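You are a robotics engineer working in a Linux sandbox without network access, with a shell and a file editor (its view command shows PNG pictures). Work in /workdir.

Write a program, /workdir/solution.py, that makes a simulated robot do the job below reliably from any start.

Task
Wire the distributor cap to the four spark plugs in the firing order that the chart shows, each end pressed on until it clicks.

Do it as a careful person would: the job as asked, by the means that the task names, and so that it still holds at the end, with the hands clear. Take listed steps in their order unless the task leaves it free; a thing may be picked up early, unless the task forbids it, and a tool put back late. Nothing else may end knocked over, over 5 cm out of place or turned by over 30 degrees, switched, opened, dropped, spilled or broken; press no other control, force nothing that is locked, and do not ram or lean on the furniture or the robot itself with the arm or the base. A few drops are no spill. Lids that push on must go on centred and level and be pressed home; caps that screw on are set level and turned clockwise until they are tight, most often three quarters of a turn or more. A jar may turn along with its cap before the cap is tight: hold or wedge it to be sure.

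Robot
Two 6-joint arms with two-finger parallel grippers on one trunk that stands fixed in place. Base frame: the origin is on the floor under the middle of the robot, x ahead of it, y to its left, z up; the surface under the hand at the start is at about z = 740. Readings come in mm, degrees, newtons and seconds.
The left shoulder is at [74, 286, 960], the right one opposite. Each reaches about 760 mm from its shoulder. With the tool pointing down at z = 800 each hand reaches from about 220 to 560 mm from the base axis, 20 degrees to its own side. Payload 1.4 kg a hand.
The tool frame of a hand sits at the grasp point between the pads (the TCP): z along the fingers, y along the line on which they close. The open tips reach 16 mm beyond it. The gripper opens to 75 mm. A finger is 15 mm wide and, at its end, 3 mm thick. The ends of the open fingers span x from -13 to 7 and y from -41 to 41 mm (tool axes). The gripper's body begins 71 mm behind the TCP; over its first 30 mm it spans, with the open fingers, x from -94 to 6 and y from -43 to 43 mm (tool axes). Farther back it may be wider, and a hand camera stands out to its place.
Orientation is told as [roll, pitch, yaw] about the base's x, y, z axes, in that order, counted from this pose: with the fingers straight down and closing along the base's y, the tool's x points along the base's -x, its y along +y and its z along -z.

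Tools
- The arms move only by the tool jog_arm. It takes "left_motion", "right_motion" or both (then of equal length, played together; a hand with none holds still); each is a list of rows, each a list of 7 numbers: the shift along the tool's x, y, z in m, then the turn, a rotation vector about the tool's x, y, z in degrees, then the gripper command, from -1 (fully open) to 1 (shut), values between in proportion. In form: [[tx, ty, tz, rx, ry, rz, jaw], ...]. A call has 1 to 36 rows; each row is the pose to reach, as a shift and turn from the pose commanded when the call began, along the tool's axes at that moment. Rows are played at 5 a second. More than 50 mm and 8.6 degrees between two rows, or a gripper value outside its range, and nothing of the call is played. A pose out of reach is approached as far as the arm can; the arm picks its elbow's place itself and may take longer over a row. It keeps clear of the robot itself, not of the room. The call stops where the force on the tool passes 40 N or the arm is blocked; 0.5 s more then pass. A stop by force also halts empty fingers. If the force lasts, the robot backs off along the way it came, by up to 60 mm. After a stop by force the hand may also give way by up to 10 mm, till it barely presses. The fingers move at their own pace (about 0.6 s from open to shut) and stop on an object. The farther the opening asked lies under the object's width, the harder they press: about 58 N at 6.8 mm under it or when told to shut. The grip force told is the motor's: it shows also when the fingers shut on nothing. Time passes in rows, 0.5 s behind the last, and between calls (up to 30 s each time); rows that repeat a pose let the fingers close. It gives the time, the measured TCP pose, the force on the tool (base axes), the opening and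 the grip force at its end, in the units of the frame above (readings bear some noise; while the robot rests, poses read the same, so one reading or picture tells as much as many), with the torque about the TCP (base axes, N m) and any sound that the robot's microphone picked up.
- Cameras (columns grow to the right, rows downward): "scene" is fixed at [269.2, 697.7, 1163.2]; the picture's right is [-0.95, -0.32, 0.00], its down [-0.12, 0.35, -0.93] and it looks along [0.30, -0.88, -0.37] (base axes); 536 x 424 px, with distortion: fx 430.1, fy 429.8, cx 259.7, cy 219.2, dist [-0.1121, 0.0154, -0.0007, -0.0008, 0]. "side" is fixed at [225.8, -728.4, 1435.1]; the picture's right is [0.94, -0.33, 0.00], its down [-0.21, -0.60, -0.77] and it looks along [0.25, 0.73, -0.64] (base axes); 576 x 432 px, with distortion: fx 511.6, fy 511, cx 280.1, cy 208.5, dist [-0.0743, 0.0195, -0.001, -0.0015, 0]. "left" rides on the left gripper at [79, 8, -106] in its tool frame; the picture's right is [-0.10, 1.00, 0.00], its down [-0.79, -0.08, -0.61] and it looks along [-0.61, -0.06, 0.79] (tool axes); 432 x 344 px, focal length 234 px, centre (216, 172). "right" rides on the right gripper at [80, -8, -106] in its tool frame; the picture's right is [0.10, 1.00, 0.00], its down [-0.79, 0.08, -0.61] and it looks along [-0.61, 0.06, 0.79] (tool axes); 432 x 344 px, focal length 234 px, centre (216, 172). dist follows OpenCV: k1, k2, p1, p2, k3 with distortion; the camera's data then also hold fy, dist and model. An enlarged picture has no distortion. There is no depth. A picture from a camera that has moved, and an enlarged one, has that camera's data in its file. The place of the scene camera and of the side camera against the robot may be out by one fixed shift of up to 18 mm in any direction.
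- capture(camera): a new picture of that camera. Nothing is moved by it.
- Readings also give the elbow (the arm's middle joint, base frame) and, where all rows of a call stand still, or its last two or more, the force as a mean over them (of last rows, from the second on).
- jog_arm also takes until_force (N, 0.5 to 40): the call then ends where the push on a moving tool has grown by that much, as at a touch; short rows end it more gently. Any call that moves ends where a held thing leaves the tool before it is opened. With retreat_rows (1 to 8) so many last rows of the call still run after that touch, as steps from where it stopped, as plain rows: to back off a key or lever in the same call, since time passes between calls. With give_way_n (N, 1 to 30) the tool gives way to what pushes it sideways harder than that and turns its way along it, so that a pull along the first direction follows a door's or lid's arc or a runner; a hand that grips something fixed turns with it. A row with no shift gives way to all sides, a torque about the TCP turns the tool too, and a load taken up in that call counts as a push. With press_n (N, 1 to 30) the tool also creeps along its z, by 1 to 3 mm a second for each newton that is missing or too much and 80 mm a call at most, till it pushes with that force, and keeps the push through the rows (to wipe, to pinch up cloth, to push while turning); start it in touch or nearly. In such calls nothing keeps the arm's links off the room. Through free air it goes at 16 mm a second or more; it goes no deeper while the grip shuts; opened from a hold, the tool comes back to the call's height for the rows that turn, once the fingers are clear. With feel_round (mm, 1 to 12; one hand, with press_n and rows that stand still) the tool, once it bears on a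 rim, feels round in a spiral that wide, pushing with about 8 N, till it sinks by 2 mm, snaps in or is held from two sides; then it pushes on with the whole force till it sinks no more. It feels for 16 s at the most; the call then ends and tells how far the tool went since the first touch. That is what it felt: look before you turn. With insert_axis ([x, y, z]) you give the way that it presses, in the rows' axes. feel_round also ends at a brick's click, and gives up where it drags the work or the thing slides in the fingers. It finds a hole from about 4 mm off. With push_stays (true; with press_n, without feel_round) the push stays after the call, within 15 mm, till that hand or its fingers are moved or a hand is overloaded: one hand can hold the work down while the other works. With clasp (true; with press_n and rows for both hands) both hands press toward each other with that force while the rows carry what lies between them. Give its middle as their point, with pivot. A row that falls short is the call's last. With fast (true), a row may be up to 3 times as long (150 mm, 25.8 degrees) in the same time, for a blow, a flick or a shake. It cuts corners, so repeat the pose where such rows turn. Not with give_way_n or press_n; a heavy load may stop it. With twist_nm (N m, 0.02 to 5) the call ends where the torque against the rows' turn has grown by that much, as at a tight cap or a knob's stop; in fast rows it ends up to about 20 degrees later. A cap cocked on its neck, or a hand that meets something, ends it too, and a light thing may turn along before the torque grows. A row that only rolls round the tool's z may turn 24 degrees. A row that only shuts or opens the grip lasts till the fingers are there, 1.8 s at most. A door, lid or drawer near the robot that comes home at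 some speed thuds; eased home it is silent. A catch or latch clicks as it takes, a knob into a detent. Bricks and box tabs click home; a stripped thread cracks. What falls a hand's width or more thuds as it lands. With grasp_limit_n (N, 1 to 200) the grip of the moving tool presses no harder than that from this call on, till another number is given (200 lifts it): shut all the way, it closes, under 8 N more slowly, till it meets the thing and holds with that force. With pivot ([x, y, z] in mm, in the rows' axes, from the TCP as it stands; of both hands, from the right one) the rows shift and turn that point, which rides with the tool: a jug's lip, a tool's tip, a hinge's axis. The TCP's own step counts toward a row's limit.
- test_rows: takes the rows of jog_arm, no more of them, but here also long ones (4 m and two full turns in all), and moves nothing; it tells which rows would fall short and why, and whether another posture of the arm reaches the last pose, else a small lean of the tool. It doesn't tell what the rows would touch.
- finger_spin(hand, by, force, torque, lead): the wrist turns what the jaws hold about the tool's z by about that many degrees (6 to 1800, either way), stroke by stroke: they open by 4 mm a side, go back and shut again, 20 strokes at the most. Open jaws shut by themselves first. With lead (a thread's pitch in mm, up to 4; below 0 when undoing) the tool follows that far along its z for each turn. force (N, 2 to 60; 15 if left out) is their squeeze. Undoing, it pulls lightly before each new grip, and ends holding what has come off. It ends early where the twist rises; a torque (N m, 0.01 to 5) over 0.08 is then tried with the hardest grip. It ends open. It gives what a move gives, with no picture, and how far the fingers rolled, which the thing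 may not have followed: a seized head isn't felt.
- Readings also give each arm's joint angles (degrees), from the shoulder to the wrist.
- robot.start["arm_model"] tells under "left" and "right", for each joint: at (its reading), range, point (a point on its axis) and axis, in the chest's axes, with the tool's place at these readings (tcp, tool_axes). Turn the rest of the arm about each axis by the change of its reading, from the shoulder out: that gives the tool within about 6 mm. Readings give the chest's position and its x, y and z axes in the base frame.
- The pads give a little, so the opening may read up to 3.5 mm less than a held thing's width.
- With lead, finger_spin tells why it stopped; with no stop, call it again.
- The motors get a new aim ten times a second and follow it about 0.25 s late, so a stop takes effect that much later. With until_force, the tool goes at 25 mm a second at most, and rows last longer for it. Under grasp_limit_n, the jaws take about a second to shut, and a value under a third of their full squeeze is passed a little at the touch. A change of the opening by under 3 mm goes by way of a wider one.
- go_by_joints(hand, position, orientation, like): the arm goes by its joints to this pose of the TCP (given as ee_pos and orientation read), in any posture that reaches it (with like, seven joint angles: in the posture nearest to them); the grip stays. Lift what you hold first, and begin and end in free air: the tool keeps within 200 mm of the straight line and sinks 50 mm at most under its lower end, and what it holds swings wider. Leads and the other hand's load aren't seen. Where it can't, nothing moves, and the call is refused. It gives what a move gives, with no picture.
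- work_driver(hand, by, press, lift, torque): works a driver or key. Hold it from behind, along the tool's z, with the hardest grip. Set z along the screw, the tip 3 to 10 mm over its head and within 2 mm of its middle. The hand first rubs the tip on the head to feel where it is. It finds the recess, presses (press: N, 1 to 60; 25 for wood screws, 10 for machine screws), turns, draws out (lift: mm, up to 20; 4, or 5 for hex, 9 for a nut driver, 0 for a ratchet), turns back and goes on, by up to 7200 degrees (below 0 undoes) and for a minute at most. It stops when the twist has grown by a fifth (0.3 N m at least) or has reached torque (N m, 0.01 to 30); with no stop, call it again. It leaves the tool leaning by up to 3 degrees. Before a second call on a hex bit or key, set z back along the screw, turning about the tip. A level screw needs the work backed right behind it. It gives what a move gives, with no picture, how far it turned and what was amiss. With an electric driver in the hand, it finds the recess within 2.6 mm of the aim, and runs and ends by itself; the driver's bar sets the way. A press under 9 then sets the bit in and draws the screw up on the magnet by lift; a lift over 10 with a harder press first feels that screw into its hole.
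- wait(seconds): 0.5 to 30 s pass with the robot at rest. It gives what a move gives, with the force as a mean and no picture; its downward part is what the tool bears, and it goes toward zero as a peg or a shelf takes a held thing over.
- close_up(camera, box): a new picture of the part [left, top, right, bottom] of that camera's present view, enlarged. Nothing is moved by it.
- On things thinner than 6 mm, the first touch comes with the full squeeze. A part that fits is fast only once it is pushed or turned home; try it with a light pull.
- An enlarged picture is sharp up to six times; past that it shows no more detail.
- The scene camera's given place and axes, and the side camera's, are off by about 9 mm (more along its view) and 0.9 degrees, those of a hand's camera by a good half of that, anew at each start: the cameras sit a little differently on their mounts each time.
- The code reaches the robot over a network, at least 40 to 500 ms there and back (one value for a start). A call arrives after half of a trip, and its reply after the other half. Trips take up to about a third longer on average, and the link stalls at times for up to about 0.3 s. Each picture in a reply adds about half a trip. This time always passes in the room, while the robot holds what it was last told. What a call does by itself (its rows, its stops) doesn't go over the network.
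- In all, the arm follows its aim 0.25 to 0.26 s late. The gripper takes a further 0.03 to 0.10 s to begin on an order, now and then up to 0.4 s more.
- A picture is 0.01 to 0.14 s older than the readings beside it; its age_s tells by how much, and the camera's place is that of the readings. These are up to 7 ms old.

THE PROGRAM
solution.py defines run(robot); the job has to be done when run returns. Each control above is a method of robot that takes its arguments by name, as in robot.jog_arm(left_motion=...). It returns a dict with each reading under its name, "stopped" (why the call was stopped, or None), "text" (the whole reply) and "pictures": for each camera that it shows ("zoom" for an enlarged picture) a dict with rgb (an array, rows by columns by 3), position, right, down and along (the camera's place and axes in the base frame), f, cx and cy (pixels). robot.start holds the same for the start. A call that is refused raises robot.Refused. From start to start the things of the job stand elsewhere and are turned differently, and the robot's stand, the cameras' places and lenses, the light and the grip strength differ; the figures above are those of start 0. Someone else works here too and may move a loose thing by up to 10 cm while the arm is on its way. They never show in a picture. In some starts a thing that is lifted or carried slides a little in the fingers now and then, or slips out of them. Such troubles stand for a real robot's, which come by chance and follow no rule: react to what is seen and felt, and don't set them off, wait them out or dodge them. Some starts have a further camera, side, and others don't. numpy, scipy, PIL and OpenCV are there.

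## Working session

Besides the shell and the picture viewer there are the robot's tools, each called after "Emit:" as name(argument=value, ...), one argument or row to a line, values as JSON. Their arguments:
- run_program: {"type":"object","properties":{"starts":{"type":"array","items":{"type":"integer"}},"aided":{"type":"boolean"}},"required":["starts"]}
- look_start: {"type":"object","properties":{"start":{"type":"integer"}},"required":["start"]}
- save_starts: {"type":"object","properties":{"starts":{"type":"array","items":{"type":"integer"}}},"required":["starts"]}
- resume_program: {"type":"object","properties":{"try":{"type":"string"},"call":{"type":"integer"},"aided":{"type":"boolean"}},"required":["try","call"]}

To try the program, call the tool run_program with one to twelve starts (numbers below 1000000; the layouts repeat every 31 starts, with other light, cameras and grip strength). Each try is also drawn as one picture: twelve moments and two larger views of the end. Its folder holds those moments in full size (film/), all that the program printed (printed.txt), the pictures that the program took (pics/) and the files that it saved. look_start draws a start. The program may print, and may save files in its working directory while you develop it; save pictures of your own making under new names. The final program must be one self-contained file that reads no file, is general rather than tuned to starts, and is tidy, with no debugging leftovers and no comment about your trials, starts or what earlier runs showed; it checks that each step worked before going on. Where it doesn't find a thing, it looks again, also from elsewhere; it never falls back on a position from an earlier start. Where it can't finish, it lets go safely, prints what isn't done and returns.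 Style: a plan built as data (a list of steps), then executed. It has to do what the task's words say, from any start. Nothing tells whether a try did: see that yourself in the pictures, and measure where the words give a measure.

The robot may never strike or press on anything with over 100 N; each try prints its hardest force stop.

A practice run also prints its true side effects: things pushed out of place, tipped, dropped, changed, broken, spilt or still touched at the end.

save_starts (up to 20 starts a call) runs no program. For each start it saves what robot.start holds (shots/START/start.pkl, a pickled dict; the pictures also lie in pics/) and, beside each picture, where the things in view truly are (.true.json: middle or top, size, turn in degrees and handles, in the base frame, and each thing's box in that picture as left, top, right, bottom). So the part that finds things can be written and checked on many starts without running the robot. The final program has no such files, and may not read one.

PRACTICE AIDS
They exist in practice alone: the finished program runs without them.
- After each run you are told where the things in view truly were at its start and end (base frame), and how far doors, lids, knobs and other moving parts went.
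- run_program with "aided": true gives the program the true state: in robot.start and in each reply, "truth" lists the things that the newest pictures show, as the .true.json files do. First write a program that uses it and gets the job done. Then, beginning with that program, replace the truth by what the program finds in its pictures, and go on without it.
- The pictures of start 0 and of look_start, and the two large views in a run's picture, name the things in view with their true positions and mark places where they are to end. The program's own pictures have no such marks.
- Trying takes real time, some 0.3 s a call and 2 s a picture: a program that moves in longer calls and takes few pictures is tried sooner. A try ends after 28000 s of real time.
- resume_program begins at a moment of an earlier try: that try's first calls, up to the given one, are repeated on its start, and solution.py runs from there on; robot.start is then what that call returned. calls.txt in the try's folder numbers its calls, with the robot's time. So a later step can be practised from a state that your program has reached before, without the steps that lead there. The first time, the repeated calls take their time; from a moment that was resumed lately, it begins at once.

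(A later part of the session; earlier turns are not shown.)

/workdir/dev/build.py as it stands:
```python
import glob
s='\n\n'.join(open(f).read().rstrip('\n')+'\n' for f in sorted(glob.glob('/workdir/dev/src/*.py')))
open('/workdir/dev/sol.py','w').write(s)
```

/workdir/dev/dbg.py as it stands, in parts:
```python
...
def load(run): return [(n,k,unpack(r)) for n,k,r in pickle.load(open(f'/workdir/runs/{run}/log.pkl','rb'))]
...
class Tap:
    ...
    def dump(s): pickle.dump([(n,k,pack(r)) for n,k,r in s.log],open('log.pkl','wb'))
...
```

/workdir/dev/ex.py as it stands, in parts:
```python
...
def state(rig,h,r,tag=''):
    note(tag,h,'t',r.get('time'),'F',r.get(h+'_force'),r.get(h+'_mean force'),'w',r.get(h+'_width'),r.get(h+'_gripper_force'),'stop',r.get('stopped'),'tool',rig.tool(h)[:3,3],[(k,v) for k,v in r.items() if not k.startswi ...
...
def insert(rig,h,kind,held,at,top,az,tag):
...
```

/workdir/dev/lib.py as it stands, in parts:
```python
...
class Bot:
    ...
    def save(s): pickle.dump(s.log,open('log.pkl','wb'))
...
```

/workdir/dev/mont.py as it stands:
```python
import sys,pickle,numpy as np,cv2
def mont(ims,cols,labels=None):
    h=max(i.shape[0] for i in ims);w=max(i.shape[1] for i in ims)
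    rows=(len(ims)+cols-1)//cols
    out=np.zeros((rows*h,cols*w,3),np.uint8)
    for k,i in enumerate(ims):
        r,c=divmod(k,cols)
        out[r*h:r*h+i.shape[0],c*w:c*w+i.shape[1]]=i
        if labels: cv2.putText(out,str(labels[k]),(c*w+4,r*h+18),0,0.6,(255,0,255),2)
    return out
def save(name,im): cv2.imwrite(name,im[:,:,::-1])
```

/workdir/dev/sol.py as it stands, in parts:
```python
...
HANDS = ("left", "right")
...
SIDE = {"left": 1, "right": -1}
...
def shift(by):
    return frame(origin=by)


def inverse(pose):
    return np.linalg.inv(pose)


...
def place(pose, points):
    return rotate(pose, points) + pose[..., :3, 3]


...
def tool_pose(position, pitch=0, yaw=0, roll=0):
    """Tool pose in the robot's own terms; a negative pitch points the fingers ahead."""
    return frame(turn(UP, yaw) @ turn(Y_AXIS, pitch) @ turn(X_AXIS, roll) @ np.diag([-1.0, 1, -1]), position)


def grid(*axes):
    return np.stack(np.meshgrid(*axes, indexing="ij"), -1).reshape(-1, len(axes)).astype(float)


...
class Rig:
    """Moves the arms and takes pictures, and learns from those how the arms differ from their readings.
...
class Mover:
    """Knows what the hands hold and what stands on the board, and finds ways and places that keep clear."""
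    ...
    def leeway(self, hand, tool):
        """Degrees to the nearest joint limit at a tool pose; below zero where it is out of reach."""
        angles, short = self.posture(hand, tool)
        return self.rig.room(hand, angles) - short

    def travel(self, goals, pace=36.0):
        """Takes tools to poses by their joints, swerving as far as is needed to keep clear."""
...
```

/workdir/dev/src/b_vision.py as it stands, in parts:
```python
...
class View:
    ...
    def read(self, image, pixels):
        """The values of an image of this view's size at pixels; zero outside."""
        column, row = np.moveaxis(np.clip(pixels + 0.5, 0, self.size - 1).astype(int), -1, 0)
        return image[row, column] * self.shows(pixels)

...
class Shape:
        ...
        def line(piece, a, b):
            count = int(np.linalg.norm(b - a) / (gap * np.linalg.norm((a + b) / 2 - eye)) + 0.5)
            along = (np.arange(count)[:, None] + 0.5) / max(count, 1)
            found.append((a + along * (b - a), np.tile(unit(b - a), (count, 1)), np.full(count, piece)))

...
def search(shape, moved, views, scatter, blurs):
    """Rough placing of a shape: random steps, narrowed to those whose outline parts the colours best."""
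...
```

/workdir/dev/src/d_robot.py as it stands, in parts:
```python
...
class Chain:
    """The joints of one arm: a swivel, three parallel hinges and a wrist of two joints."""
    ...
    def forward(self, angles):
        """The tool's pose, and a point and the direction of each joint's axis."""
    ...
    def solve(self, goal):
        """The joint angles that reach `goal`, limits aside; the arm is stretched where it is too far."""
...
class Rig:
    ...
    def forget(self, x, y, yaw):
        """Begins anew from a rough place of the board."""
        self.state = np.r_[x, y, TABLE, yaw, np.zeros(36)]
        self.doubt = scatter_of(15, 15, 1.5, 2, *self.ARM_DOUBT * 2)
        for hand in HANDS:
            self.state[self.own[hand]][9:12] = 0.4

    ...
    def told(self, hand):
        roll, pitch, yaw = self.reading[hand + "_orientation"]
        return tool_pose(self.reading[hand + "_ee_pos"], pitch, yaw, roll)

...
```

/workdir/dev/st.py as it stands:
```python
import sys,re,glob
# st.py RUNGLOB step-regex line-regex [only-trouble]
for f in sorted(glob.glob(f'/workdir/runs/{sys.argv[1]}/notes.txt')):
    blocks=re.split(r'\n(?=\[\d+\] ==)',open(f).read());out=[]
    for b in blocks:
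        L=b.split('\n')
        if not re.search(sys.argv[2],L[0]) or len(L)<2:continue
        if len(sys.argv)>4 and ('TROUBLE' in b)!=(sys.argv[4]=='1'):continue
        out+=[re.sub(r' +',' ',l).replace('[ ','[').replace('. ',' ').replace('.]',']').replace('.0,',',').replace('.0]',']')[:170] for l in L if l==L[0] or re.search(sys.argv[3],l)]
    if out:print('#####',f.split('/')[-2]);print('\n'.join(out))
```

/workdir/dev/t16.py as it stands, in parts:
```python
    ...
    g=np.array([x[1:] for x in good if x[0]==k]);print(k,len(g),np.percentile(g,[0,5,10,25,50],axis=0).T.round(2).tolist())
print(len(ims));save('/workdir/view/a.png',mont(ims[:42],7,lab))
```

```bash
cd /workdir; export OMP_NUM_THREADS=1; python3 dev/st.py '017_start[137]' 'enter|press' 'held|tip|TROUBLE|SEATED|!!' | grep -v '^\[[0-9]*\] locate' | head -230
```

```text
##### 017_start1
[93] == enter (1, 'black') t 93.0
[96] held [-0.6 -0 10 ] slant 63 tip [14.2 1.3 13 ] true ([483, -74, 908], 6)
[99] held [-0.9 -0 10.5] slant 63 tip [6 0.1 5 ] true ([481, -83, 900], 5)
[100] tip [-0.5 2 -1.7]
[103] held [-2.1 0.2 11.9] slant 59 tip [0.7 0.2 -1 ] true ([479, -90, 894], 4)
[104] tip [-2.5 0.6 -0.5]
[107] held [-2.3 0.1 12.3] slant 59 tip [-1.6 1.8 1.2] true ([477, -90, 896], 1)
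[108] tip [1.1 0.3 -4.2]
[108] == enter (1, 'orange') t 107.7
[111] held [-1.9 -0.2 7.8] slant 71 tip [-7.2 1.6 18.8] true ([360, 18, 863], 1)
[114] held [-1.9 -0.4 7.8] slant 71 tip [-2.1 -1.1 5.1] true ([366, 12, 849], 0)
[115] tip [-1.8 -0 -11 ]
[115] == press (1, 'black') t 113.9
[115] tip [-0.8 -4.7 -5.6]
[116] !! None | heard snap | w 16.4 15.4
[116] SEATED black [0.1 -4.2 -13.5]
[118] held [-2.3 0.2 12.4] slant 59 tip [2.1 0.2 -12.6] true ([479, -88, 883], 1)
[118] == press (1, 'orange') t 116.2
[118] tip [-1.8 -0 -11.1]
[119] !! None | heard snap | w 16.4 15.4
[119] SEATED orange [-1.4 -0.1 -20.8]
[121] held [-4 -0.3 9.9] slant 71 tip [2.8 -0.2 -20.7] true ([367, 13, 824], 0)
[154] == enter (3, 'black') t 161.7
[157] held [1.3 -0.2 -0.9] slant 62 tip [2.6 -2.5 19.5] true ([476, -43, 913], 3)
[160] held [1.8 -0.1 -1.4] slant 63 tip [-1.2 0.8 3.1] true ([478, -40, 898], 0)
[161] tip [0 1 -5]
[161] == enter (3, 'orange') t 167.9
[164] held [-4.7 -0.1 5.9] slant 62 tip [0.9 -0.4 13.6] true ([368, -91, 858], 1)
[167] held [-4.9 -0.1 6 ] slant 62 tip [1.9 -0.4 5.5] true ([369, -91, 850], 0)
[168] tip [-2.3 0.2 -10.4]
[168] == press (3, 'black') t 174.1
[168] tip [1.8 -0.6 -5.5]
[169] !! None | heard snap | w 15.7 16.4
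[169] SEATED black [2.7 -0.1 -11.8]
[171] held [0.6 -0.3 0.1] slant 61 tip [3.4 0.1 -12.2] true ([479, -42, 883], 1)
[171] == press (3, 'orange') t 177.0
[171] tip [-2.3 0.3 -10.4]
[174] TROUBLE press (3, 'orange') the orange end did not click
[174] == enter (3, 'orange') t 180.3
[177] held [-4.9 -0.1 6 ] slant 62 tip [-2.8 -0.6 -8.1] true ([366, -92, 836], 5)
[180] held [-4.7 -0.1 5.8] slant 62 tip [-3.4 -0.1 -6.2] true ([365, -92, 838], 4)
[181] tip [-6.7 -1.2 -2.1]
[184] held [-4.8 -0.1 5.9] slant 62 tip [-31.3 -8 -14 ] true ([342, -107, 831], 7)
[185] tip [-10.8 -2.7 -9.3]
[185] == press (3, 'orange') t 191.5
[185] tip [-10.8 -2.7 -9.3]
[188] TROUBLE press (3, 'orange') the orange end did not click
##### 017_start3
[63] == enter (1, 'black') t 70.4
[66] held [-0.1 0 -0.4] slant 63 tip [4.9 -0.5 15.8] true ([430, -86, 910], 1)
[69] held [-0 0 -0.4] slant 63 tip [1.5 1.9 4.9] true ([427, -87, 900], 1)
[70] tip [0.9 -0.2 -4.5]
[70] == enter (1, 'orange') t 76.6
[73] held [-2 -0.1 7.5] slant 63 tip [-0.5 0.7 15.7] true ([317, 14, 860], 2)
[76] held [-2.8 -0 8.5] slant 61 tip [3.8 1.6 6 ] true ([319, 14, 850], 1)
[77] tip [-0.9 0.1 -2 ]
[80] held [-2.5 -0.2 8.1] slant 62 tip [5.7 -4.1 17.9] true ([320, 8, 862], 2)
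[81] tip [-1.9 0.4 -5.6]
[81] == press (1, 'black') t 86.3
[81] tip [3.1 1.1 -5.2]
[82] !! None | heard snap | w 16.6 15.4
[82] SEATED black [3.4 1.1 -13.3]
[84] held [-1.6 0.1 1.1] slant 62 tip [4.2 0 -11.7] true ([429, -88, 882], 0)
[84] == press (1, 'orange') t 88.7
[84] tip [-1.9 0.4 -5.7]
[87] TROUBLE press (1, 'orange') the orange end did not click
[87] == enter (1, 'orange') t 91.8
[90] held [-1.9 -0.1 8.8] slant 61 tip [-6.5 4.5 14.4] true ([313, 19, 859], 5)
[93] held [-3.1 -0.1 8.9] slant 61 tip [2.9 -0.5 10.6] true ([318, 12, 854], 2)
[94] tip [-0.1 0.2 -3.1]
[94] == press (1, 'orange') t 97.9
[94] tip [-0.1 0.2 -3.1]
[97] TROUBLE press (1, 'orange') the orange end did not click
[97] == enter (1, 'orange') t 100.3
[100] held [-3 -0 8.8] slant 60 tip [-1.1 0.4 -3.2] true ([315, 14, 841], 3)
[103] held [-3 -0 8.9] slant 60 tip [-1.9 1.4 1.9] true ([315, 15, 846], 5)
[104] tip [-2.5 1 -0.4]
[107] held [-2.7 -0.2 8.4] slant 61 tip [6 -4.6 23.9] true ([319, 8, 868], 2)
[108] tip [-0.9 0.9 -2.9]
[108] == press (1, 'orange') t 109.1
[108] tip [-0.9 0.9 -2.9]
[111] TROUBLE press (1, 'orange') the orange end did not click
[111] == enter (1, 'orange') t 111.5
[114] held [-3.1 -0.1 8.9] slant 60 tip [-5.3 4.3 19 ] true ([313, 19, 863], 5)
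[117] held [-2.8 -0.1 9.1] slant 59 tip [0.6 -2.5 9.9] true ([315, 12, 854], 3)
[118] tip [0 0.3 -4.6]
[118] == press (1, 'orange') t 117.6
[118] tip [0 0.3 -4.6]
[121] TROUBLE press (1, 'orange') the orange end did not click
##### 017_start7
[48] == enter (1, 'black') t 58.7
[51] held [-2.7 0.1 -0.7] slant 67 tip [3.2 1.5 17.8] true ([429, -84, 913], 3)
[54] held [-2.6 0 -0.6] slant 67 tip [1 -0.7 5.6] true ([430, -88, 901], 0)
[55] tip [0.1 0.4 -5.2]
[55] == enter (1, 'orange') t 65.6
[58] held [-4 -0.2 9.7] slant 63 tip [3.5 -5.3 46.1] true ([315, 8, 890], 4)
[61] held [-4.5 -0.2 10.5] slant 62 tip [4.8 -5.3 46 ] true ([315, 8, 890], 4)
[62] tip [4.7 -5.2 45.9]
[65] held [-4.5 -0.2 10.4] slant 62 tip [14.4 -11.5 75.7] true ([321, -1, 919], 1)
[66] tip [8.7 -5.7 26.4]
[69] held [-5.1 -0.1 11.5] slant 61 tip [24 -12 56.8] true ([328, -4, 900], 3)
[70] tip [9.5 -3.6 17.8]
[73] held [-5.3 -0.2 11.6] slant 61 tip [17.7 -7.3 46.6] true ([324, 3, 890], 3)
[74] tip [12.4 -5.3 34.6]
[77] held [-5.1 -0.2 11.3] slant 62 tip [27.4 -10.6 65.3] true ([331, -4, 909], 5)
[78] tip [7.9 -2.8 4.5]
[81] held [-5.2 -0.2 11.5] slant 61 tip [14.4 -7.2 34.1] true ([322, 4, 878], 3)
[82] tip [12.4 -6.6 32.4]
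[82] TROUBLE enter (1, 'orange') the orange end did not find its post
[85] == enter (1, 'black') t 94.2
[88] held [-2.5 0 -0.7] slant 67 tip [0.4 -0.6 14.7] true ([430, -89, 910], 1)
[91] held [-2.6 0 -0.5] slant 67 tip [1 -0.3 4.9] true ([429, -88, 900], 0)
[92] tip [0.9 0.8 -7.1]
[92] == enter (1, 'orange') t 100.8
[95] held [-5.4 -0.2 11.9] slant 60 tip [3.7 -3.1 46.8] true ([314, 11, 891], 5)
[98] held [-5.4 -0.2 11.9] slant 60 tip [2.7 -2.3 44.8] true ([313, 12, 889], 5)
[99] tip [2.7 -2.1 44.8]
[102] held [-5.4 -0.2 11.7] slant 61 tip [13.2 -8.3 76 ] true ([320, 3, 920], 3)
[103] tip [7.7 -5.5 27.7]
[106] held [-5.5 -0.2 11.9] slant 61 tip [23.2 -10.3 58.9] true ([328, -2, 903], 4)
[107] tip [10.1 -4 19.2]
[110] held [-5.3 -0.2 11.6] slant 61 tip [18.1 -8.1 50.4] true ([325, 2, 894], 3)
[111] tip [11.2 -4.8 34 ]
[114] held [-5.3 -0.2 11.5] slant 61 tip [27.2 -10.7 65.4] true ([331, -4, 909], 5)
[115] tip [8.4 -2.3 4 ]
[118] held [-5 -0.2 11.4] slant 61 tip [12.4 -6.4 31.3] true ([320, 6, 875], 3)
[119] tip [11.2 -5.6 30.1]
[119] TROUBLE enter (1, 'orange') the orange end did not find its post
[122] == enter (1, 'black') t 129.5
[125] held [-2.6 0 -0.5] slant 67 tip [0.9 0.2 13.9] true ([429, -88, 909], 0)
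[128] held [-2.6 0 -0.5] slant 67 tip [0.7 -0.1 4.5] true ([429, -88, 900], 0)
[129] tip [0.3 0.2 -4.8]
[129] == enter (1, 'orange') t 136.1
[132] held [-5.4 -0.2 11.8] slant 60 tip [5.5 -4.6 45.3] true ([315, 9, 889], 5)
[135] held [-5.4 -0.2 11.9] slant 60 tip [5.4 -4.6 45 ] true ([315, 9, 889], 5)
[136] tip [5.3 -4.4 44.9]
[139] held [-5.4 -0.2 11.7] slant 61 tip [14.2 -10.7 74.9] true ([321, 1, 918], 3)
[140] tip [8.2 -5.3 29.5]
[143] held [-5.4 -0.2 12.2] slant 60 tip [24.9 -11.2 60.1] true ([328, -4, 904], 5)
[144] tip [10.9 -4.9 21.8]
[147] held [-5.5 -0.2 12.5] slant 60 tip [19.5 -7.1 53.1] true ([326, 2, 897], 5)
[148] tip [12.6 -4.3 33.9]
[151] held [-5.8 -0.2 12.7] slant 59 tip [28 -11.9 65.3] true ([331, -5, 909], 5)
[152] tip [9.1 -1.5 2.9]
[155] held [-5.7 -0.2 12.7] slant 59 tip [15.3 -5.9 31.8] true ([322, 5, 876], 7)
[156] tip [14.3 -6 31 ]
[156] TROUBLE enter (1, 'orange') the orange end did not find its post
[159] == enter (1, 'black') t 165.4
[162] held [-2.5 0 -0.6] slant 67 tip [0.3 -1.2 14.7] true ([430, -89, 910], 0)
[165] held [-2.6 0 -0.5] slant 67 tip [0.9 0.2 3.9] true ([429, -88, 899], 0)
[166] tip [0.3 0.5 -4.7]
[166] == enter (1, 'orange') t 172.0
[169] held [-5.7 -0.2 12.7] slant 58 tip [2.2 -3.8 42.1] true ([312, 12, 887], 11)
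[172] held [-5.8 -0.2 12.8] slant 58 tip [2.3 -3.8 41.9] true ([312, 12, 887], 11)
[173] tip [2.2 -3.9 42 ]
[176] held [-5.6 -0.2 12.5] slant 59 tip [11.7 -9.7 71.1] true ([318, 3, 915], 8)
[177] tip [7.3 -5.6 31.7]
[180] held [-5.8 -0.1 12.7] slant 59 tip [22.8 -10.7 64 ] true ([327, -2, 908], 6)
[181] tip [10.2 -3.8 19.4]
[184] held [-5.8 -0.2 12.8] slant 59 tip [21.5 -7.2 51.3] true ([327, 1, 895], 6)
[185] tip [11.9 -5.1 33.2]
[188] held [-5.6 -0.2 12.7] slant 60 tip [28.1 -12.5 65.4] true ([331, -6, 909], 6)
[189] tip [9.6 -2.6 9 ]
[192] held [-5.9 -0.2 12.9] slant 59 tip [15.9 -6.9 37.3] true ([322, 4, 881], 7)
[193] tip [13.7 -6.4 35.8]
[193] TROUBLE enter (1, 'orange') the orange end did not find its post
[196] == enter (1, 'black') t 201.2
[199] held [-2.6 0 -0.4] slant 67 tip [0.7 -0.8 13.8] true ([430, -89, 909], 0)
[202] held [-2.5 0 -0.5] slant 67 tip [0.3 -0 5.3] true ([429, -89, 901], 0)
[203] tip [0.3 0.3 -5 ]
[203] == enter (1, 'orange') t 208.0
[206] held [-5.5 -0.2 12.7] slant 59 tip [1.8 -3.3 38.3] true ([313, 12, 883], 11)
[209] held [-5.3 -0.2 12.2] slant 59 tip [1.2 -3.3 38.2] true ([313, 12, 883], 11)
[210] tip [1.2 -3.2 38.1]
[213] held [-5.4 -0.2 12.2] slant 60 tip [14 -10 68.2] true ([321, 1, 912], 8)
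[214] tip [7.1 -3.6 24 ]
[217] held [-5.4 -0.2 12.3] slant 60 tip [24.1 -10.7 57.5] true ([329, -3, 901], 6)
[218] tip [11.1 -2.4 18.7]
[221] held [-5.6 -0.2 12.6] slant 60 tip [20 -7.9 51.3] true ([326, 2, 895], 5)
[222] tip [11.9 -4.1 33.2]
[225] held [-5.7 -0.2 12.7] slant 60 tip [28.1 -11.3 64.8] true ([331, -5, 908], 5)
[226] tip [10.1 -2.1 8 ]
[229] held [-6 -0.2 13 ] slant 59 tip [16.2 -6.6 37.4] true ([322, 5, 881], 7)
[230] tip [13.5 -5.4 35 ]
[230] TROUBLE enter (1, 'orange') the orange end did not find its post
```

```bash
cd /workdir; export OMP_NUM_THREADS=1; cat > /tmp/t.py <<'E'
import sys;sys.path.insert(0,'/workdir/dev')
from dbg import *
L=load('017_start7')
for k in (56,59,62,63,66):
    n,kw,r=L[k];print(k,n,{a:np.round(np.array(b)[-1]*[1000,1000,1000,1,1,1,1],1).tolist() for a,b in kw.items()});print(r['text'][:900]);print()
print(L[0][2]['arm_model']['left']['range'])
L=load('017_start3')
for k in (74,77,78,81,85):
    n,kw,r=L[k];print(k,n,{a:np.round(np.array(b)[-1]*[1000,1000,1000,1,1,1,1],1).tolist() for a,b in kw.items()});print(r['text'][:600]);print()
E
python3 /tmp/t.py
```

```text
56 jog_arm {'left_motion': [28.4, 3.2, 12.1, 0.1, 0.3, 0.2, 1.0]}
time: 66.5
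left_ee_pos: [306.6, 9.5, 892.6]
left_orientation: [-3.0, -62.5, -22.3]
left_force: [0.1, -0.2, 0.1]
left_torque: [0.07, 0.06, -0.04]
left_width: 16.5
left_gripper_force: 57.9
left_joint angles: [60.6, 1.3, 0.0, 146.8, -25.7, 120.5, 19.4]
left_elbow: [73.0, 277.0, 1224.1]
left hand out of reach, approached as far as the arm can: row 1 (row 1: the arm would meet the robot's body; short by 10.0 mm and 0.0 degrees)
right_ee_pos: [429.6, -89.0, 889.9]
right_orientation: [-3.1, -67.8, 71.6]
right_force: [-1.7, -0.3, 3.9]
right_torque: [-0.02, -0.04, -0.03]
right_width: 15.8
right_gripper_force: 57.9
right_joint angles: [14.7, 15.5, 0.0, 133.6, -24.7, 41.8, -28.3]
right_elbow: [146.9, -276.8, 1213.7]
left joints allow a turn about the tool's z of: [140.0, 0.0]
chest position: [-0.1, 0.1, 960.1]
chest axes: [[1.0, 0.0, 0.0001], [0.0, 1.0, 0.0], [-0.0001, 0.0, 1.0]]

59 jog_arm {'left_motion': [38.1, 6.0, 15.8, 0.3, -0.1, -0.4, 1.0]}
time: 68.0
left_ee_pos: [306.6, 9.5, 892.5]
left_orientation: [-3.0, -62.5, -22.3]
left_force: [0.2, -0.6, 1.5]
left_torque: [0.03, 0.03, -0.02]
left_width: 16.5
left_gripper_force: 57.6
left_joint angles: [60.6, 1.3, 0.0, 146.8, -25.7, 120.5, 19.4]
left_elbow: [73.0, 277.0, 1224.1]
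left hand out of reach, approached as far as the arm can: row 1 (row 1: the arm would meet the robot's body; short by 6.0 mm and 0.0 degrees)
right_ee_pos: [429.6, -89.0, 889.9]
right_orientation: [-3.1, -67.8, 71.6]
right_force: [-2.1, 0.7, 4.6]
right_torque: [-0.05, -0.04, -0.07]
right_width: 15.8
right_gripper_force: 57.7
right_joint angles: [14.7, 15.5, 0.0, 133.6, -24.7, 41.8, -28.3]
right_elbow: [146.9, -276.8, 1213.7]
left joints allow a turn about the tool's z of: [140.0, 0.0]
chest position: [-0.1, 0.1, 960.1]
chest axes: [[1.0, 0.0, 0.0001], [0.0, 1.0, 0.0], [-0.0001, 0.0, 1.0]]

62 jog_arm {'left_motion': [72.8, 14.5, 15.6, -0.3, 5.3, 2.1, 1.0]}
time: 69.7
left_ee_pos: [306.6, 9.6, 892.4]
left_orientation: [-3.0, -62.5, -22.3]
left_force: [-1.0, -0.9, 1.2]
left_torque: [0.01, 0.03, -0.03]
left_width: 16.5
left_gripper_force: 58.2
left_joint angles: [60.6, 1.3, 0.0, 146.8, -25.7, 120.5, 19.4]
left_elbow: [73.0, 277.0, 1224.1]
left hand out of reach, approached as far as the arm can: row 1 (row 1: the arm would meet the robot's body; short by 23.0 mm and 0.0 degrees)
right_ee_pos: [429.6, -89.0, 889.9]
right_orientation: [-3.1, -67.8, 71.6]
right_force: [-1.6, 0.4, 3.7]
right_torque: [-0.03, -0.06, -0.04]
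right_width: 15.8
right_gripper_force: 58.3
right_joint angles: [14.7, 15.5, 0.0, 133.6, -24.7, 41.8, -28.3]
right_elbow: [146.9, -276.8, 1213.7]
left joints allow a turn about the tool's z of: [140.0, 0.0]
chest position: [-0.1, 0.1, 960.1]
chest axes: [[1.0, 0.0, 0.0001], [0.0, 1.0, 0.0], [-0.0001, 0.0, 1.0]]

63 jog_arm {'left_motion': [-34.5, -7.0, -4.1, 0.7, -4.6, -2.5, 1.0]}
time: 72.1
left_ee_pos: [312.7, 1.1, 921.5]
left_orientation: [-8.5, -66.5, -16.5]
left_force: [-0.3, -0.2, 0.5]
left_torque: [0.04, 0.03, 0.01]
left_width: 16.5
left_gripper_force: 58.1
left_joint angles: [60.9, -1.5, 0.0, 145.4, -26.2, 122.0, 19.2]
left_elbow: [65.9, 289.1, 1224.1]
right_ee_pos: [429.6, -89.0, 889.9]
right_orientation: [-3.0, -67.8, 71.6]
right_force: [-1.8, 0.7, 4.7]
right_torque: [-0.02, -0.04, -0.05]
right_width: 15.8
right_gripper_force: 57.8
right_joint angles: [14.7, 15.5, 0.0, 133.6, -24.7, 41.8, -28.3]
right_elbow: [146.9, -276.8, 1213.7]
left joints allow a turn about the tool's z of: [140.0, -100.0]
chest position: [-0.1, 0.1, 960.1]
chest axes: [[1.0, 0.0, 0.0001], [0.0, 1.0, 0.0], [-0.0001, 0.0, 1.0]]

66 jog_arm {'left_motion': [102.7, 24.2, 14.1, -0.8, 9.5, 4.1, 1.0]}
time: 73.8
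left_ee_pos: [310.7, 7.9, 872.7]
left_orientation: [-6.3, -63.7, -19.2]
left_force: [-1.0, -1.2, 1.6]
left_torque: [0.1, 0.06, 0.01]
left_width: 16.5
left_gripper_force: 58.3
left_joint angles: [59.8, 6.6, 0.0, 149.3, -35.5, 119.7, 19.4]
left_elbow: [85.0, 256.1, 1221.9]
left hand out of reach, approached as far as the arm can: row 2 (row 2: the arm would meet the robot's body; short by 20.0 mm and 1.0 degrees)
right_ee_pos: [429.6, -89.0, 889.9]
right_orientation: [-3.0, -67.8, 71.6]
right_force: [-1.4, 0.4, 5.1]
right_torque: [-0.04, -0.07, -0.04]
right_width: 15.8
right_gripper_force: 58.2
right_joint angles: [14.7, 15.5, 0.0, 133.6, -24.7, 41.8, -28.3]
right_elbow: [146.9, -276.8, 1213.7]
left joints allow a turn about the tool's z of: [140.0, 0.0]
chest position: [0.0, 0.1, 960.1]
chest axes: [[1.0, 0.0, 0.0001], [0.0, 1.0, 0.0], [-0.0001, 0.0, 1.0]]

[[-148.0, 173.0], [-88.0, 118.0], [0.0, 0.0], [2.0, 175.0], [-88.0, 88.0], [2.0, 178.0], [-118.0, 118.0]]
74 jog_arm {'left_motion': [9.4, -1.2, 5.7, -0.4, -0.7, -0.5, 1.0]}
time: 79.7
left_ee_pos: [320.8, 18.8, 844.0]
left_orientation: [4.4, -61.2, -28.2]
left_force: [0.6, -1.0, 2.9]
left_torque: [0.15, 0.05, -0.02]
left_width: 16.6
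left_gripper_force: 51.0
left_joint angles: [58.1, 13.1, 0.0, 148.6, -38.0, 120.1, 16.1]
left_elbow: [102.1, 232.1, 1217.1]
right_ee_pos: [429.1, -88.4, 895.6]
right_orientation: [-5.7, -64.8, 75.2]
right_force: [0.8, 1.5, 3.4]
right_torque: [-0.02, 0.01, 0.0]
right_width: 15.4
right_gripper_force: 51.3
right_joint angles: [15.6, 13.7, 0.0, 130.9, -16.6, 43.4, -32.3]
right_elbow: [139.9, -278.0, 1216.0]
left joints allow a turn about 

77 jog_arm {'left_motion': [37.2, 5.8, -1.8, -0.3, 6.7, 2.5, 1.0]}
time: 82.2
left_ee_pos: [316.5, 19.5, 836.5]
left_orientation: [3.8, -59.5, -27.7]
left_force: [0.4, -1.1, 1.7]
left_torque: [0.07, 0.01, 0.04]
left_width: 16.6
left_gripper_force: 51.6
left_joint angles: [58.3, 13.7, 0.0, 148.4, -36.5, 119.6, 17.3]
left_elbow: [102.9, 230.2, 1215.9]
left hand out of reach, approached as far as the arm can: row 6 (row 6: the arm would meet the robot's body; short by 7.0 mm and 1.0 degrees)
right_ee_pos: [429.1, -88.4, 895.6]
right_orientation: [-5.8, -64.9, 75.2]
right_force: [1.3, 2.0, 3.3]
right_torque: [-0.08, 0.02, -0.02]
right_width: 15.4
right_gripper_fo

78 jog_arm {'left_motion': [-35.4, -5.4, -5.2, 0.6, -4.7, -2.6, 1.0]}
time: 83.4
left_ee_pos: [321.5, 13.3, 856.2]
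left_orientation: [0.8, -62.0, -24.7]
left_force: [0.3, -0.3, -2.0]
left_torque: [-0.03, -0.05, 0.01]
left_width: 16.6
left_gripper_force: 50.9
left_joint angles: [58.3, 11.0, 0.0, 147.7, -35.9, 119.9, 17.4]
left_elbow: [97.0, 239.9, 1219.0]
right_ee_pos: [429.1, -88.4, 895.6]
right_orientation: [-5.8, -64.9, 75.3]
right_force: [1.9, 2.5, 4.0]
right_torque: [-0.01, 0.01, 0.0]
right_width: 15.4
right_gripper_force: 50.8
right_joint angles: [15.6, 13.7, 0.0, 130.9, -16.7, 43.4, -32.3]
right_elbow: [139.9, -278.0, 1216.0]
left joints allow a turn about

81 jog_arm {'left_motion': [48.7, 11.7, 2.0, -1.1, 6.6, 4.3, 1.0]}
time: 86.3
left_ee_pos: [317.1, 19.7, 833.2]
left_orientation: [4.9, -59.2, -29.0]
left_force: [0.2, -1.4, 2.2]
left_torque: [0.07, 0.01, -0.01]
left_width: 16.6
left_gripper_force: 51.2
left_joint angles: [58.2, 14.6, 0.0, 148.3, -37.1, 119.5, 16.7]
left_elbow: [106.2, 226.2, 1215.0]
left hand out of reach, approached as far as the arm can: row 8 (row 8: the arm would meet the robot's body; short by 9.0 mm and 2.0 degrees)
right_ee_pos: [429.1, -88.4, 895.6]
right_orientation: [-5.8, -64.9, 75.3]
right_force: [1.1, 0.8, 3.9]
right_torque: [-0.05, 0.0, 0.02]
right_width: 15.4
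right_gripper_for

85 jog_arm {'left_motion': [-13.0, -7.1, 8.4, 0.6, -4.7, -2.6, 1.0]}
time: 90.2
left_ee_pos: [317.1, 19.7, 833.0]
left_orientation: [4.9, -59.2, -29.0]
left_force: [0.6, -0.6, 0.8]
left_torque: [0.08, -0.01, -0.02]
left_width: 16.6
left_gripper_force: 50.7
left_joint angles: [58.2, 14.6, 0.0, 148.3, -37.1, 119.5, 16.7]
left_elbow: [106.2, 226.2, 1215.0]
left hand out of reach, approached as far as the arm can: row 1 (row 1: the arm would meet the robot's body; short by 23.0 mm and 4.0 degrees)
right_ee_pos: [429.2, -88.1, 887.3]
right_orientation: [-6.1, -64.9, 75.5]
right_force: [-3.4, 0.0, 1.0]
right_torque: [-0.07, -0.13, -0.03]
right_width: 15.4
right_gripp
```

```bash
cd /workdir; export OMP_NUM_THREADS=1; cat > /tmp/t.py <<'E'
import sys;sys.path.insert(0,'/workdir/dev')
from dbg import *
import glob,re,collections
for f in sorted(glob.glob('/workdir/runs/01[3-7]_*/log.pkl')):
    run=f.split('/')[-2]
    L=pickle.load(open(f,'rb'))
    notes=open(f'/workdir/runs/{run}/notes.txt').read()
    steps=[(int(a),b) for a,b in re.findall(r'\[(\d+)\] == (.*?) t ',notes)]
    C=collections.defaultdict(list)
    for k,(n,kw,r) in enumerate(L):
        for l in r.get('text','').split('\n'):
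            if 'out of reach' in l or 'short' in l:
                st=[b for a,b in steps if a<k][-1:] 
                m=re.search(r'^(\w+) hand.*\(row \d+: (.*?); short by ([\d.]+) mm and ([\d.]+)',l)
                if m: C[(st[0] if st else '',m[1],m[2])].append((k,float(m[3]),float(m[4])))
                else: print(run,k,l)
    for key,v in C.items(): print(run,key,len(v),v[0],max(x[1] for x in v))
E
python3 /tmp/t.py; grep -l test_rows runs/*/calls.txt | head
```

```text
014_start0 ('', 'right', 'joint 4 at its end (1 is at the shoulder)') 1 (123, 22.0, 0.0) 22.0
014_start0 ('', 'left', 'joint 4 at its end (1 is at the shoulder)') 2 (127, 3.0, 4.0) 9.0
015_start12 ('', 'left', 'joint 4 at its end (1 is at the shoulder)') 1 (19, 20.0, 0.0) 20.0
015_start12 ('', 'right', 'joint 4 at its end (1 is at the shoulder)') 1 (19, 8.0, 0.0) 8.0
015_start14 ('', 'left', 'joint 4 at its end (1 is at the shoulder)') 1 (19, 13.0, 0.0) 13.0
015_start15 ('', 'left', 'joint 4 at its end (1 is at the shoulder)') 1 (19, 32.0, 0.0) 32.0
015_start15 ('', 'right', 'joint 4 at its end (1 is at the shoulder)') 1 (19, 10.0, 0.0) 10.0
015_start16 ('', 'right', 'joint 4 at its end (1 is at the shoulder)') 1 (19, 22.0, 0.0) 22.0
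015_start19 ('', 'left', 'joint 4 at its end (1 is at the shoulder)') 1 (19, 20.0, 0.0) 20.0
015_start20 ('', 'left', 'joint 4 at its end (1 is at the shoulder)') 1 (19, 13.0, 0.0) 13.0
015_start24 ('', 'left', 'joint 4 at its end (1 is at the shoulder)') 1 (19, 13.0, 0.0) 13.0
015_start24 ('', 'right', 'joint 4 at its end (1 is at the shoulder)') 1 (19, 5.0, 0.0) 5.0
015_start25 ('', 'left', 'joint 4 at its end (1 is at the shoulder)') 1 (19, 13.0, 0.0) 13.0
015_start26 ('', 'left', 'joint 4 at its end (1 is at the shoulder)') 1 (19, 5.0, 0.0) 5.0
015_start27 ('', 'left', 'joint 4 at its end (1 is at the shoulder)') 1 (19, 20.0, 0.0) 20.0
015_start7 ('', 'left', 'joint 4 at its end (1 is at the shoulder)') 1 (19, 21.0, 0.0) 21.0
015_start8 ('', 'left', 'joint 4 at its end (1 is at the shoulder)') 1 (17, 18.0, 0.0) 18.0
017_start0 ('pick_up (1,)', 'right', 'joint 4 at its end (1 is at the shoulder)') 1 (33, 9.0, 0.0) 9.0
017_start0 ('pick_up (2,)', 'right', 'joint 4 at its end (1 is at the shoulder)') 1 (181, 34.0, 3.0) 34.0
017_start1 ("press (3, 'orange')", 'right', "the arm would meet the robot's body") 6 (172, 25.0, 5.0) 34.0
017_start12 ('pick_up (3,)', 'left', 'joint 4 at its end (1 is at the shoulder)') 1 (105, 18.0, 4.0) 18.0
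017_start14 ("press (3, 'orange')", 'right', "the arm would meet the robot's body") 12 (120, 14.0, 2.0) 40.0
017_start14 ("enter (3, 'orange')", 'right', "the arm would meet the robot's body") 1 (145, 6.0, 1.0) 6.0
017_start24 ('pick_up (1,)', 'right', 'joint 4 at its end (1 is at the shoulder)') 2 (23, 24.0, 1.0) 24.0
017_start3 ("enter (1, 'orange')", 'left', "the arm would meet the robot's body") 7 (77, 7.0, 1.0) 21.0
017_start3 ("press (1, 'orange')", 'left', "the arm would meet the robot's body") 12 (85, 23.0, 4.0) 40.0
017_start5 ("press (3, 'orange')", 'right', "the arm would meet the robot's body") 1 (124, 28.0, 6.0) 28.0
017_start5 ('let_go (3,)', 'right', "the arm would meet the robot's body") 3 (127, 5.0, 1.0) 25.0
017_start5 ('pick_up (4,)', 'right', "the arm would meet the robot's body") 1 (130, 13.0, 5.0) 13.0
017_start5 ('pick_up (4,)', 'left', 'joint 4 at its end (1 is at the shoulder)') 2 (138, 36.0, 3.0) 36.0
017_start5 ("press (4, 'orange')", 'right', "the arm would meet the robot's body") 1 (181, 7.0, 2.0) 7.0
017_start5 ('let_go (4,)', 'right', "the arm would meet the robot's body") 3 (184, 6.0, 1.0) 25.0
017_start5 ('recover ()', 'right', 'joint 4 at its end (1 is at the shoulder)') 2 (198, 20.0, 0.0) 20.0
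017_start7 ('carry (1,)', 'left', "the arm would meet the robot's body") 3 (48, 6.0, 0.0) 6.0
017_start7 ("enter (1, 'orange')", 'left', "the arm would meet the robot's body") 40 (56, 10.0, 0.0) 39.0
017_start8 ('pick_up (1,)', 'right', 'joint 4 at its end (1 is at the shoulder)') 1 (21, 12.0, 1.0) 12.0
017_start8 ('recover ()', 'right', 'joint 4 at its end (1 is at the shoulder)') 1 (34, 12.0, 0.0) 12.0
runs/003_start0/calls.txt
```

```bash
cd /workdir; grep -n test_rows runs/003_start0/calls.txt | head -3 | cut -c1-400; head -c 2500 runs/003_start0/printed.txt; python3 - <<'E'
import sys;sys.path.insert(0,'/workdir/dev')
from dbg import *
L=load('017_start7')
m=L[0][2]['arm_model']['left']
for k,v in m.items(): print(k,np.round(np.array(v,float),2).tolist())
E
```

```text
9:9 3.1 s test_rows
/workdir/runs/003_start0 True
3.93 times; it has an f, cx and cy of its own
{'position': array([ 225.8, -728.4, 1435.1]), 'right': array([ 0.9443, -0.3291,  0.    ]), 'down': array([-0.2093, -0.6008, -0.7715]), 'along': array([ 0.2539,  0.7286, -0.6362]), 'f': 2009.1, 'cx': 11.6, 'cy': 171.6, 'age_s': 0.12, 'rgb': (435, 576, 3)}
time: 2.0
left_ee_pos: [266.4, 55.8, 1012.1]
left_orientation: [-0.4, 0.1, -0.2]
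left_force: [1.0, 0.6, 0.4]
left_torque: [0.0, 0.01, -0.03]
left_width: 75.0
left_gripper_force: 0.1
left_joint angles: [44.1, 17.7, 0.0, 76.8, 85.4, 89.6, 43.9]
left_elbow: [132.0, 230.0, 1212.0]
right_ee_pos: [270.4, -129.7, 1011.4]
right_orientation: [0.4, 0.4, 0.2]
right_force: [3.8, 1.5, 1.0]
right_torque: [0.02, -0.02, 0.02]
right_width: 75.0
right_gripper_force: 0.0
right_joint angles: [33.5, 7.9, 0.0, 89.1, 83.2, 89.5, 33.4]
right_elbow: [106.9, -268.8, 1222.1]
right joints allow a turn about the tool's z of: [80.0, -30.0]
chest position: [0.1, -0.1, 960.0]
chest axes: [[1.0, 0.0, 0.0], [0.0, 1.0, 0.0], [0.0, 0.0, 1.0]]
dict_keys(['stopped', 'text', 'time', 'left_ee_pos', 'left_orientation', 'left_force', 'left_torque', 'left_width', 'left_gripper_force', 'left_joint angles', 'left_elbow', 'right_ee_pos', 'right_orientation', 'right_force', 'right_torque', 'right_width', 'right_gripper_force', 'right_joint angles', 'right_elbow', "right joints allow a turn about the tool's z of", 'chest position', 'chest axes', 'pictures']) dict_keys([])
time: 3.0
left_ee_pos: [266.4, 55.8, 1012.1]
left_orientation: [-0.4, 0.1, -0.2]
left_force: [-0.2, -0.1, -0.8]
left_mean force: [-0.14, -0.01, 0.1]
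left_torque: [0.01, 0.03, 0.03]
left_width: 75.0
left_gripper_force: 0.1
left_joint angles: [44.1, 17.7, 0.0, 76.8, 85.4, 89.6, 43.9]
left_elbow: [132.0, 230.0, 1212.0]
right_ee_pos: [270.5, -129.6, 1011.3]
right_orientation: [0.4, 0.4, 0.2]
right_force: [1.6, 1.1, 0.7]
right_mean force: [1.04, 0.52, 0.93]
right_torque: [0.04, 0.01, 0.04]
right_width: 75.0
right_gripper_force: 0.0
right_joint angles: [33.5, 7.9, 0.0, 89.1, 83.1, 89.5, 33.4]
right_elbow: [107.0, -268.9, 1220.9]
chest position: [0.1, -0.1, 960.0]
chest axes: [[1.0, 0.0, 0.0], [0.0, 1.0, 0.0], [0.0, 0.0, 1.0]]
dict_keys(['stopped', 'text', 'time', 'left_ee_pos', 'left_orientation', 'left_force', 'left_mean force', 'left_torque', 'left_width', 'left_gripper_force', 'left_joint angles', 'left_elbow', 'right_ee_pos', 'right_orientation', 'right_force', 'right_mean force', 'right_torque', 'right_width', 'at [42.62, 14.49, 0.0, 80.9, 84.4, 90.15, 42.48]
range [[-148.0, 173.0], [-88.0, 118.0], [0.0, 0.0], [2.0, 175.0], [-88.0, 88.0], [2.0, 178.0], [-118.0, 118.0]]
point [[60.0, 300.0, -40.9], [74.7, 286.4, 0.0], [74.7, 286.4, 0.0], [123.3, 241.7, 255.6], [306.9, 72.7, 292.3], [336.2, 45.8, 218.5], [307.3, 72.5, 183.0]]
axis [[0.0, 0.0, -1.0], [0.68, 0.74, 0.0], [0.0, 0.0, 0.0], [0.68, 0.74, 0.0], [0.68, 0.74, 0.0], [0.74, -0.68, 0.0], [-0.0, 0.0, 1.0]]
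slides [0.0, 0.0, 0.0, 0.0, 0.0, 0.0, 0.0]
tcp [263.9, 72.6, 51.8]
tool_axes [[-1.0, 0.0, -0.0], [0.0, 1.0, -0.0], [0.0, -0.0, -1.0]]
```

View /workdir/start0/pics/000_side.png

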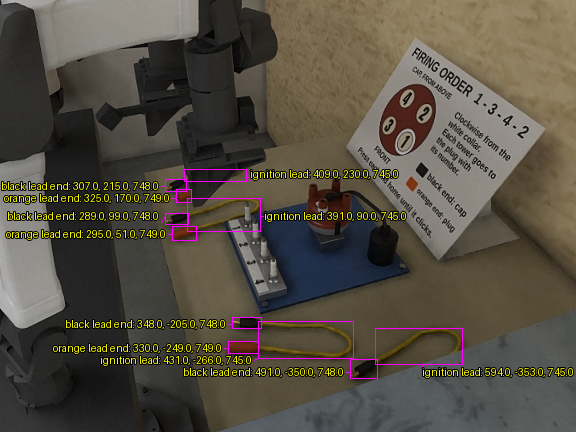

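```bash
cd /workdir; python3 dev/build.py; cp solution.py dev/solution_debug.py; cat > solution.py <<'E'
import sys; sys.path.insert(0,'/workdir/dev')
from dbg import *
def run(robot):
    rig=Rig(robot);rig.forget(500,-80,0);rig.state[4:]=0
    mv=Mover(rig)
    mv.travel({h:tool_pose((290,380*SIDE[h],1010)) for h in HANDS})
    rng=np.random.default_rng(int(robot.start['left_ee_pos'][0]*10));out=[];t0=time.time()
    while len(out)<450 and time.time()-t0<420:
        h=HANDS[len(out)%3==0];s=SIDE[h]
        y=s*rng.uniform(-120,350);z=rng.uniform(760,1100);yaw=s*rng.uniform(-95,50);pitch=-rng.uniform(0,100)
        xs=np.arange(420,60,-6.0)
        T=np.array([tool_pose((x,y,z),pitch,yaw) for x in xs])
        ok=mv.leeway(h,T)>1
        A=rig.chains[h].solve(T);J=rig.chains[h].forward(A)[1]
        back_x=J[:,2:5,0].min(1)
        i=np.flatnonzero(ok&(back_x<260))
        if len(i)<8:continue
        i=i[:np.r_[np.flatnonzero(np.diff(i)>1)+1,len(i)][0]][:33]
        if len(i)<8:continue
        S=rig.told(h)
        a0=rig.chains[h].solve(S)
        way=rig.chains[h].forward(np.array([a0+(A[i[0]]-a0)*f for f in (1/3,2/3)]))[0]
        P=np.concatenate([way,T[i]])
        rows=[[*(st[:3]/1000).tolist(),*st[3:].tolist(),-1] for st in map(step_of,inverse(S)@P)]
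        try: r=robot.test_rows(**{h+'_motion':rows})
        except robot.Refused as e: r={'text':'REFUSED '+str(e)}
        out.append((h,P,r['text']))
        if len(out)<4:print(r)
    pickle.dump((robot.start['arm_model'],robot.start['chest position'],out),open('probe.pkl','wb'))
E
```

```text
(no output)
```

Emit:
run_program(
  starts=[0,7],
)

```text
start 0: the program ran to its end; ended at 39 s after 451 calls; force stops 0; side effects: none; picture: runs/018_start0/film.png
truly, at the start (base frame, mm): ignition lead middle [409.0, 230.0, 745.0]; black lead end middle [307.0, 215.0, 748.0], turned -68.0 degrees; orange lead end middle [325.0, 170.0, 749.0], turned -68.0 degrees; ignition lead middle [391.0, 90.0, 745.0]; black lead end middle [289.0, 99.0, 748.0], turned -83.0 degrees; orange lead end middle [295.0, 51.0, 749.0], turned -83.0 degrees; ignition lead middle [431.0, -266.0, 745.0]; black lead end middle [348.0, -205.0, 748.0], turned -113.0 degrees; orange lead end middle [330.0, -249.0, 749.0], turned -113.0 degrees; ignition lead middle [594.0, -353.0, 745.0]; black lead end middle [491.0, -350.0, 748.0], turned -78.0 degrees; orange lead end middle [502.0, -397.0, 749.0], turned -78.0 degrees
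truly, at the end (base frame, mm): ignition lead middle [409.0, 230.0, 745.0]; black lead end middle [307.0, 215.0, 748.0], turned -68.0 degrees; orange lead end middle [325.0, 170.0, 749.0], turned -68.0 degrees; ignition lead middle [391.0, 90.0, 745.0]; black lead end middle [289.0, 99.0, 748.0], turned -83.0 degrees; orange lead end middle [295.0, 51.0, 749.0], turned -83.0 degrees; ignition lead middle [431.0, -266.0, 745.0]; black lead end middle [348.0, -205.0, 748.0], turned -113.0 degrees; orange lead end middle [330.0, -249.0, 749.0], turned -113.0 degrees; ignition lead middle [594.0, -353.0, 745.0]; black lead end middle [491.0, -350.0, 748.0], turned -78.0 degrees; orange lead end middle [502.0, -397.0, 749.0], turned -78.0 degrees
{'stopped': None, 'text': 'every row is in reach', 'every row is in reach': '', 'pictures': {}}
{'stopped': None, 'text': 'every row is in reach', 'every row is in reach': '', 'pictures': {}}
{'stopped': None, 'text': 'every row is in reach', 'every row is in reach': '', 'pictures': {}}

start 7: the program ran to its end; ended at 67 s after 451 calls; force stops 0; side effects: none; picture: runs/018_start7/film.png
truly, at the start (base frame, mm): ignition lead middle [333.0, 204.0, 745.0]; black lead end middle [237.0, 243.0, 748.0], turned -99.0 degrees; orange lead end middle [230.0, 196.0, 749.0], turned -99.0 degrees; ignition lead middle [433.0, 100.0, 745.0]; black lead end middle [342.0, 137.0, 748.0], turned -104.0 degrees; orange lead end middle [333.0, 119.0, 749.0], turned -117.0 degrees; ignition lead middle [437.0, -304.0, 751.0]; black lead end middle [404.0, -201.0, 755.0], turned -146.0 degrees; orange lead end middle [332.0, -267.0, 749.0], turned -124.0 degrees; ignition lead middle [428.0, -321.0,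 747.0]; black lead end middle [326.0, -308.0, 753.0], turned -82.0 degrees; orange lead end middle [334.0, -370.0, 749.0], turned -76.0 degrees
truly, at the end (base frame, mm): ignition lead middle [333.0, 204.0, 745.0]; black lead end middle [237.0, 243.0, 748.0], turned -99.0 degrees; orange lead end middle [230.0, 196.0, 749.0], turned -99.0 degrees; ignition lead middle [433.0, 100.0, 745.0]; black lead end middle [342.0, 137.0, 748.0], turned -104.0 degrees; orange lead end middle [333.0, 119.0, 749.0], turned -117.0 degrees; ignition lead middle [437.0, -304.0, 751.0]; black lead end middle [404.0, -201.0, 755.0], turned -146.0 degrees; orange lead end middle [332.0, -267.0, 749.0], turned -124.0 degrees; ignition lead middle [428.0, -321.0, 747.0]; black lead end middle [326.0, -308.0, 753.0], turned -82.0 degrees; orange lead end middle [334.0, -370.0, 749.0], turned -76.0 degrees
{'stopped': None, 'text': 'every row is in reach', 'every row is in reach': '', 'pictures': {}}
{'stopped': None, 'text': "left hand would fall short: row 31, 32, 33, 34, 35 (row 31: the arm would meet the robot's body; short by 9.0 mm and 0.0 degrees; no clear posture reaches the last pose from here; it does with the tool turned by [6.0, 12.0, 7.0] degrees about the base axes)", 'left hand would fall short': "row 31, 32, 33, 34, 35 (row 31: the arm would meet the robot's body; short by 9.0 mm and 0.0 degrees; no clear posture reaches the last pose from here; it does with the tool turned by [6.0, 12.0, 7.0] degrees about the base axes)", 'pictures': {}}
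{'stopped': None, 'text': 'every row is in reach', 'every row is in reach': '', 'pictures': {}}
```

```bash
cd /workdir; export OMP_NUM_THREADS=1; cp dev/solution_debug.py solution.py; cat > dev/t18.py <<'E'
import sys;sys.path.insert(0,'/workdir/dev')
from dbg import *
import re,collections
from scipy.optimize import minimize
pos=[];neg=[];why=collections.Counter()
for run in('018_start0','018_start7'):
    model,chest,out=pickle.load(open(f'/workdir/runs/{run}/probe.pkl','rb'))
    ch={h:Chain(model[h],np.array(chest)) for h in HANDS}
    print(run,chest,model['left']['point'][0],model['right']['point'][0])
    for h,P,t in out:
        m=re.search(r'\(row (\d+): (.*?); short by ([\d.]+)',t)
        why[m[2] if m else t[:30]]+=1
        def feat(T):
            tool,J,_=ch[h].forward(ch[h].solve(T));F=np.vstack([J,place(tool,(0,0,0)),place(tool,(-44,0,-125)),place(tool,(-44,0,-170)),place(tool,(79,0,-106))]);return F*[1,SIDE[h],1]
        if m and 'body' in m[2] and int(m[1])>3:
            k=int(m[1])-1;T=shift((float(m[3]),0,0))@P[k];pos.append(feat(T))
        elif not m and 'every' in t: neg.append(feat(P[-1]))
print(why);pos=np.array(pos);neg=np.array(neg);print(pos.shape,neg.shape)
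pickle.dump((pos,neg),open('/tmp/pn.pkl','wb'))
import matplotlib;matplotlib.use('Agg');import matplotlib.pyplot as plt
f,a=plt.subplots(2,4,figsize=(16,8))
for j,k in enumerate((3,4,8,9)):
    a[0,j].plot(neg[:,k,0],neg[:,k,1],'g.',ms=3);a[0,j].scatter(pos[:,k,0],pos[:,k,1],c=pos[:,k,2],s=14,cmap='jet');a[0,j].set_title(f'{k} xy');a[0,j].grid()
    a[1,j].plot(neg[:,k,0],neg[:,k,2],'g.',ms=3);a[1,j].scatter(pos[:,k,0],pos[:,k,2],c=pos[:,k,1],s=14,cmap='jet');a[1,j].grid()
plt.tight_layout();plt.savefig('/workdir/view/a.png',dpi=80)
E
python3 dev/t18.py
```

```text
018_start0 [0.1, -0.1, 960.0] [60.0, 300.0, -40.9] [60.0, -300.0, -40.9]
018_start7 [0.0, 0.1, 960.1] [60.0, 300.0, -40.9] [60.0, -300.0, -40.9]
Counter({'every row is in reach': 741, "the arm would meet the robot's body": 158, 'joint 5 at its end (1 is at the shoulder)': 1})
(157, 10, 3) (741, 10, 3)Traceback (most recent call last):
  File "/workdir/dev/t18.py", line 20, in <module>
    import matplotlib;matplotlib.use('Agg');import matplotlib.pyplot as plt
    ^^^^^^^^^^^^^^^^^
ModuleNotFoundError: No module named 'matplotlib'
```

```bash
cd /workdir; export OMP_NUM_THREADS=1; cat > /tmp/t.py <<'E'
import sys;sys.path.insert(0,'/workdir/dev')
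from dbg import *
pos,neg=pickle.load(open('/tmp/pn.pkl','rb'))
ims=[]
for ax in (1,2):
  for k in (3,4,8,9):
    im=np.full((400,300,3),255,np.uint8)
    def px(p): return (int(p[0]),int(200-p[1]*0.5)) if ax==1 else (int(p[0]),int(400-(p[2]-750)*0.8))
    for x in range(0,300,50):cv2.line(im,(x,0),(x,400),(220,220,220))
    for v in (range(-300,401,100) if ax==1 else range(800,1250,100)):
        y=px((0,v,v))[1];cv2.line(im,(0,y),(300,y),(220,220,220));cv2.putText(im,str(v),(260,y),0,.35,(0,0,0))
    for p in neg[:,k]:cv2.circle(im,px(p),1,(0,160,0),-1)
    for p in pos[:,k]:
        t=np.clip((p[2]-800)/400 if ax==1 else (p[1]+100)/400,0,1);cv2.circle(im,px(p),2,(int(255*t),0,int(255*(1-t))),-1)
    ims.append(im)
save('/workdir/view/a.png',mont(ims,4,[f'{k}' for k in (3,4,8,9)]*2))
E
python3 /tmp/t.py
```

```text
(no output)
```

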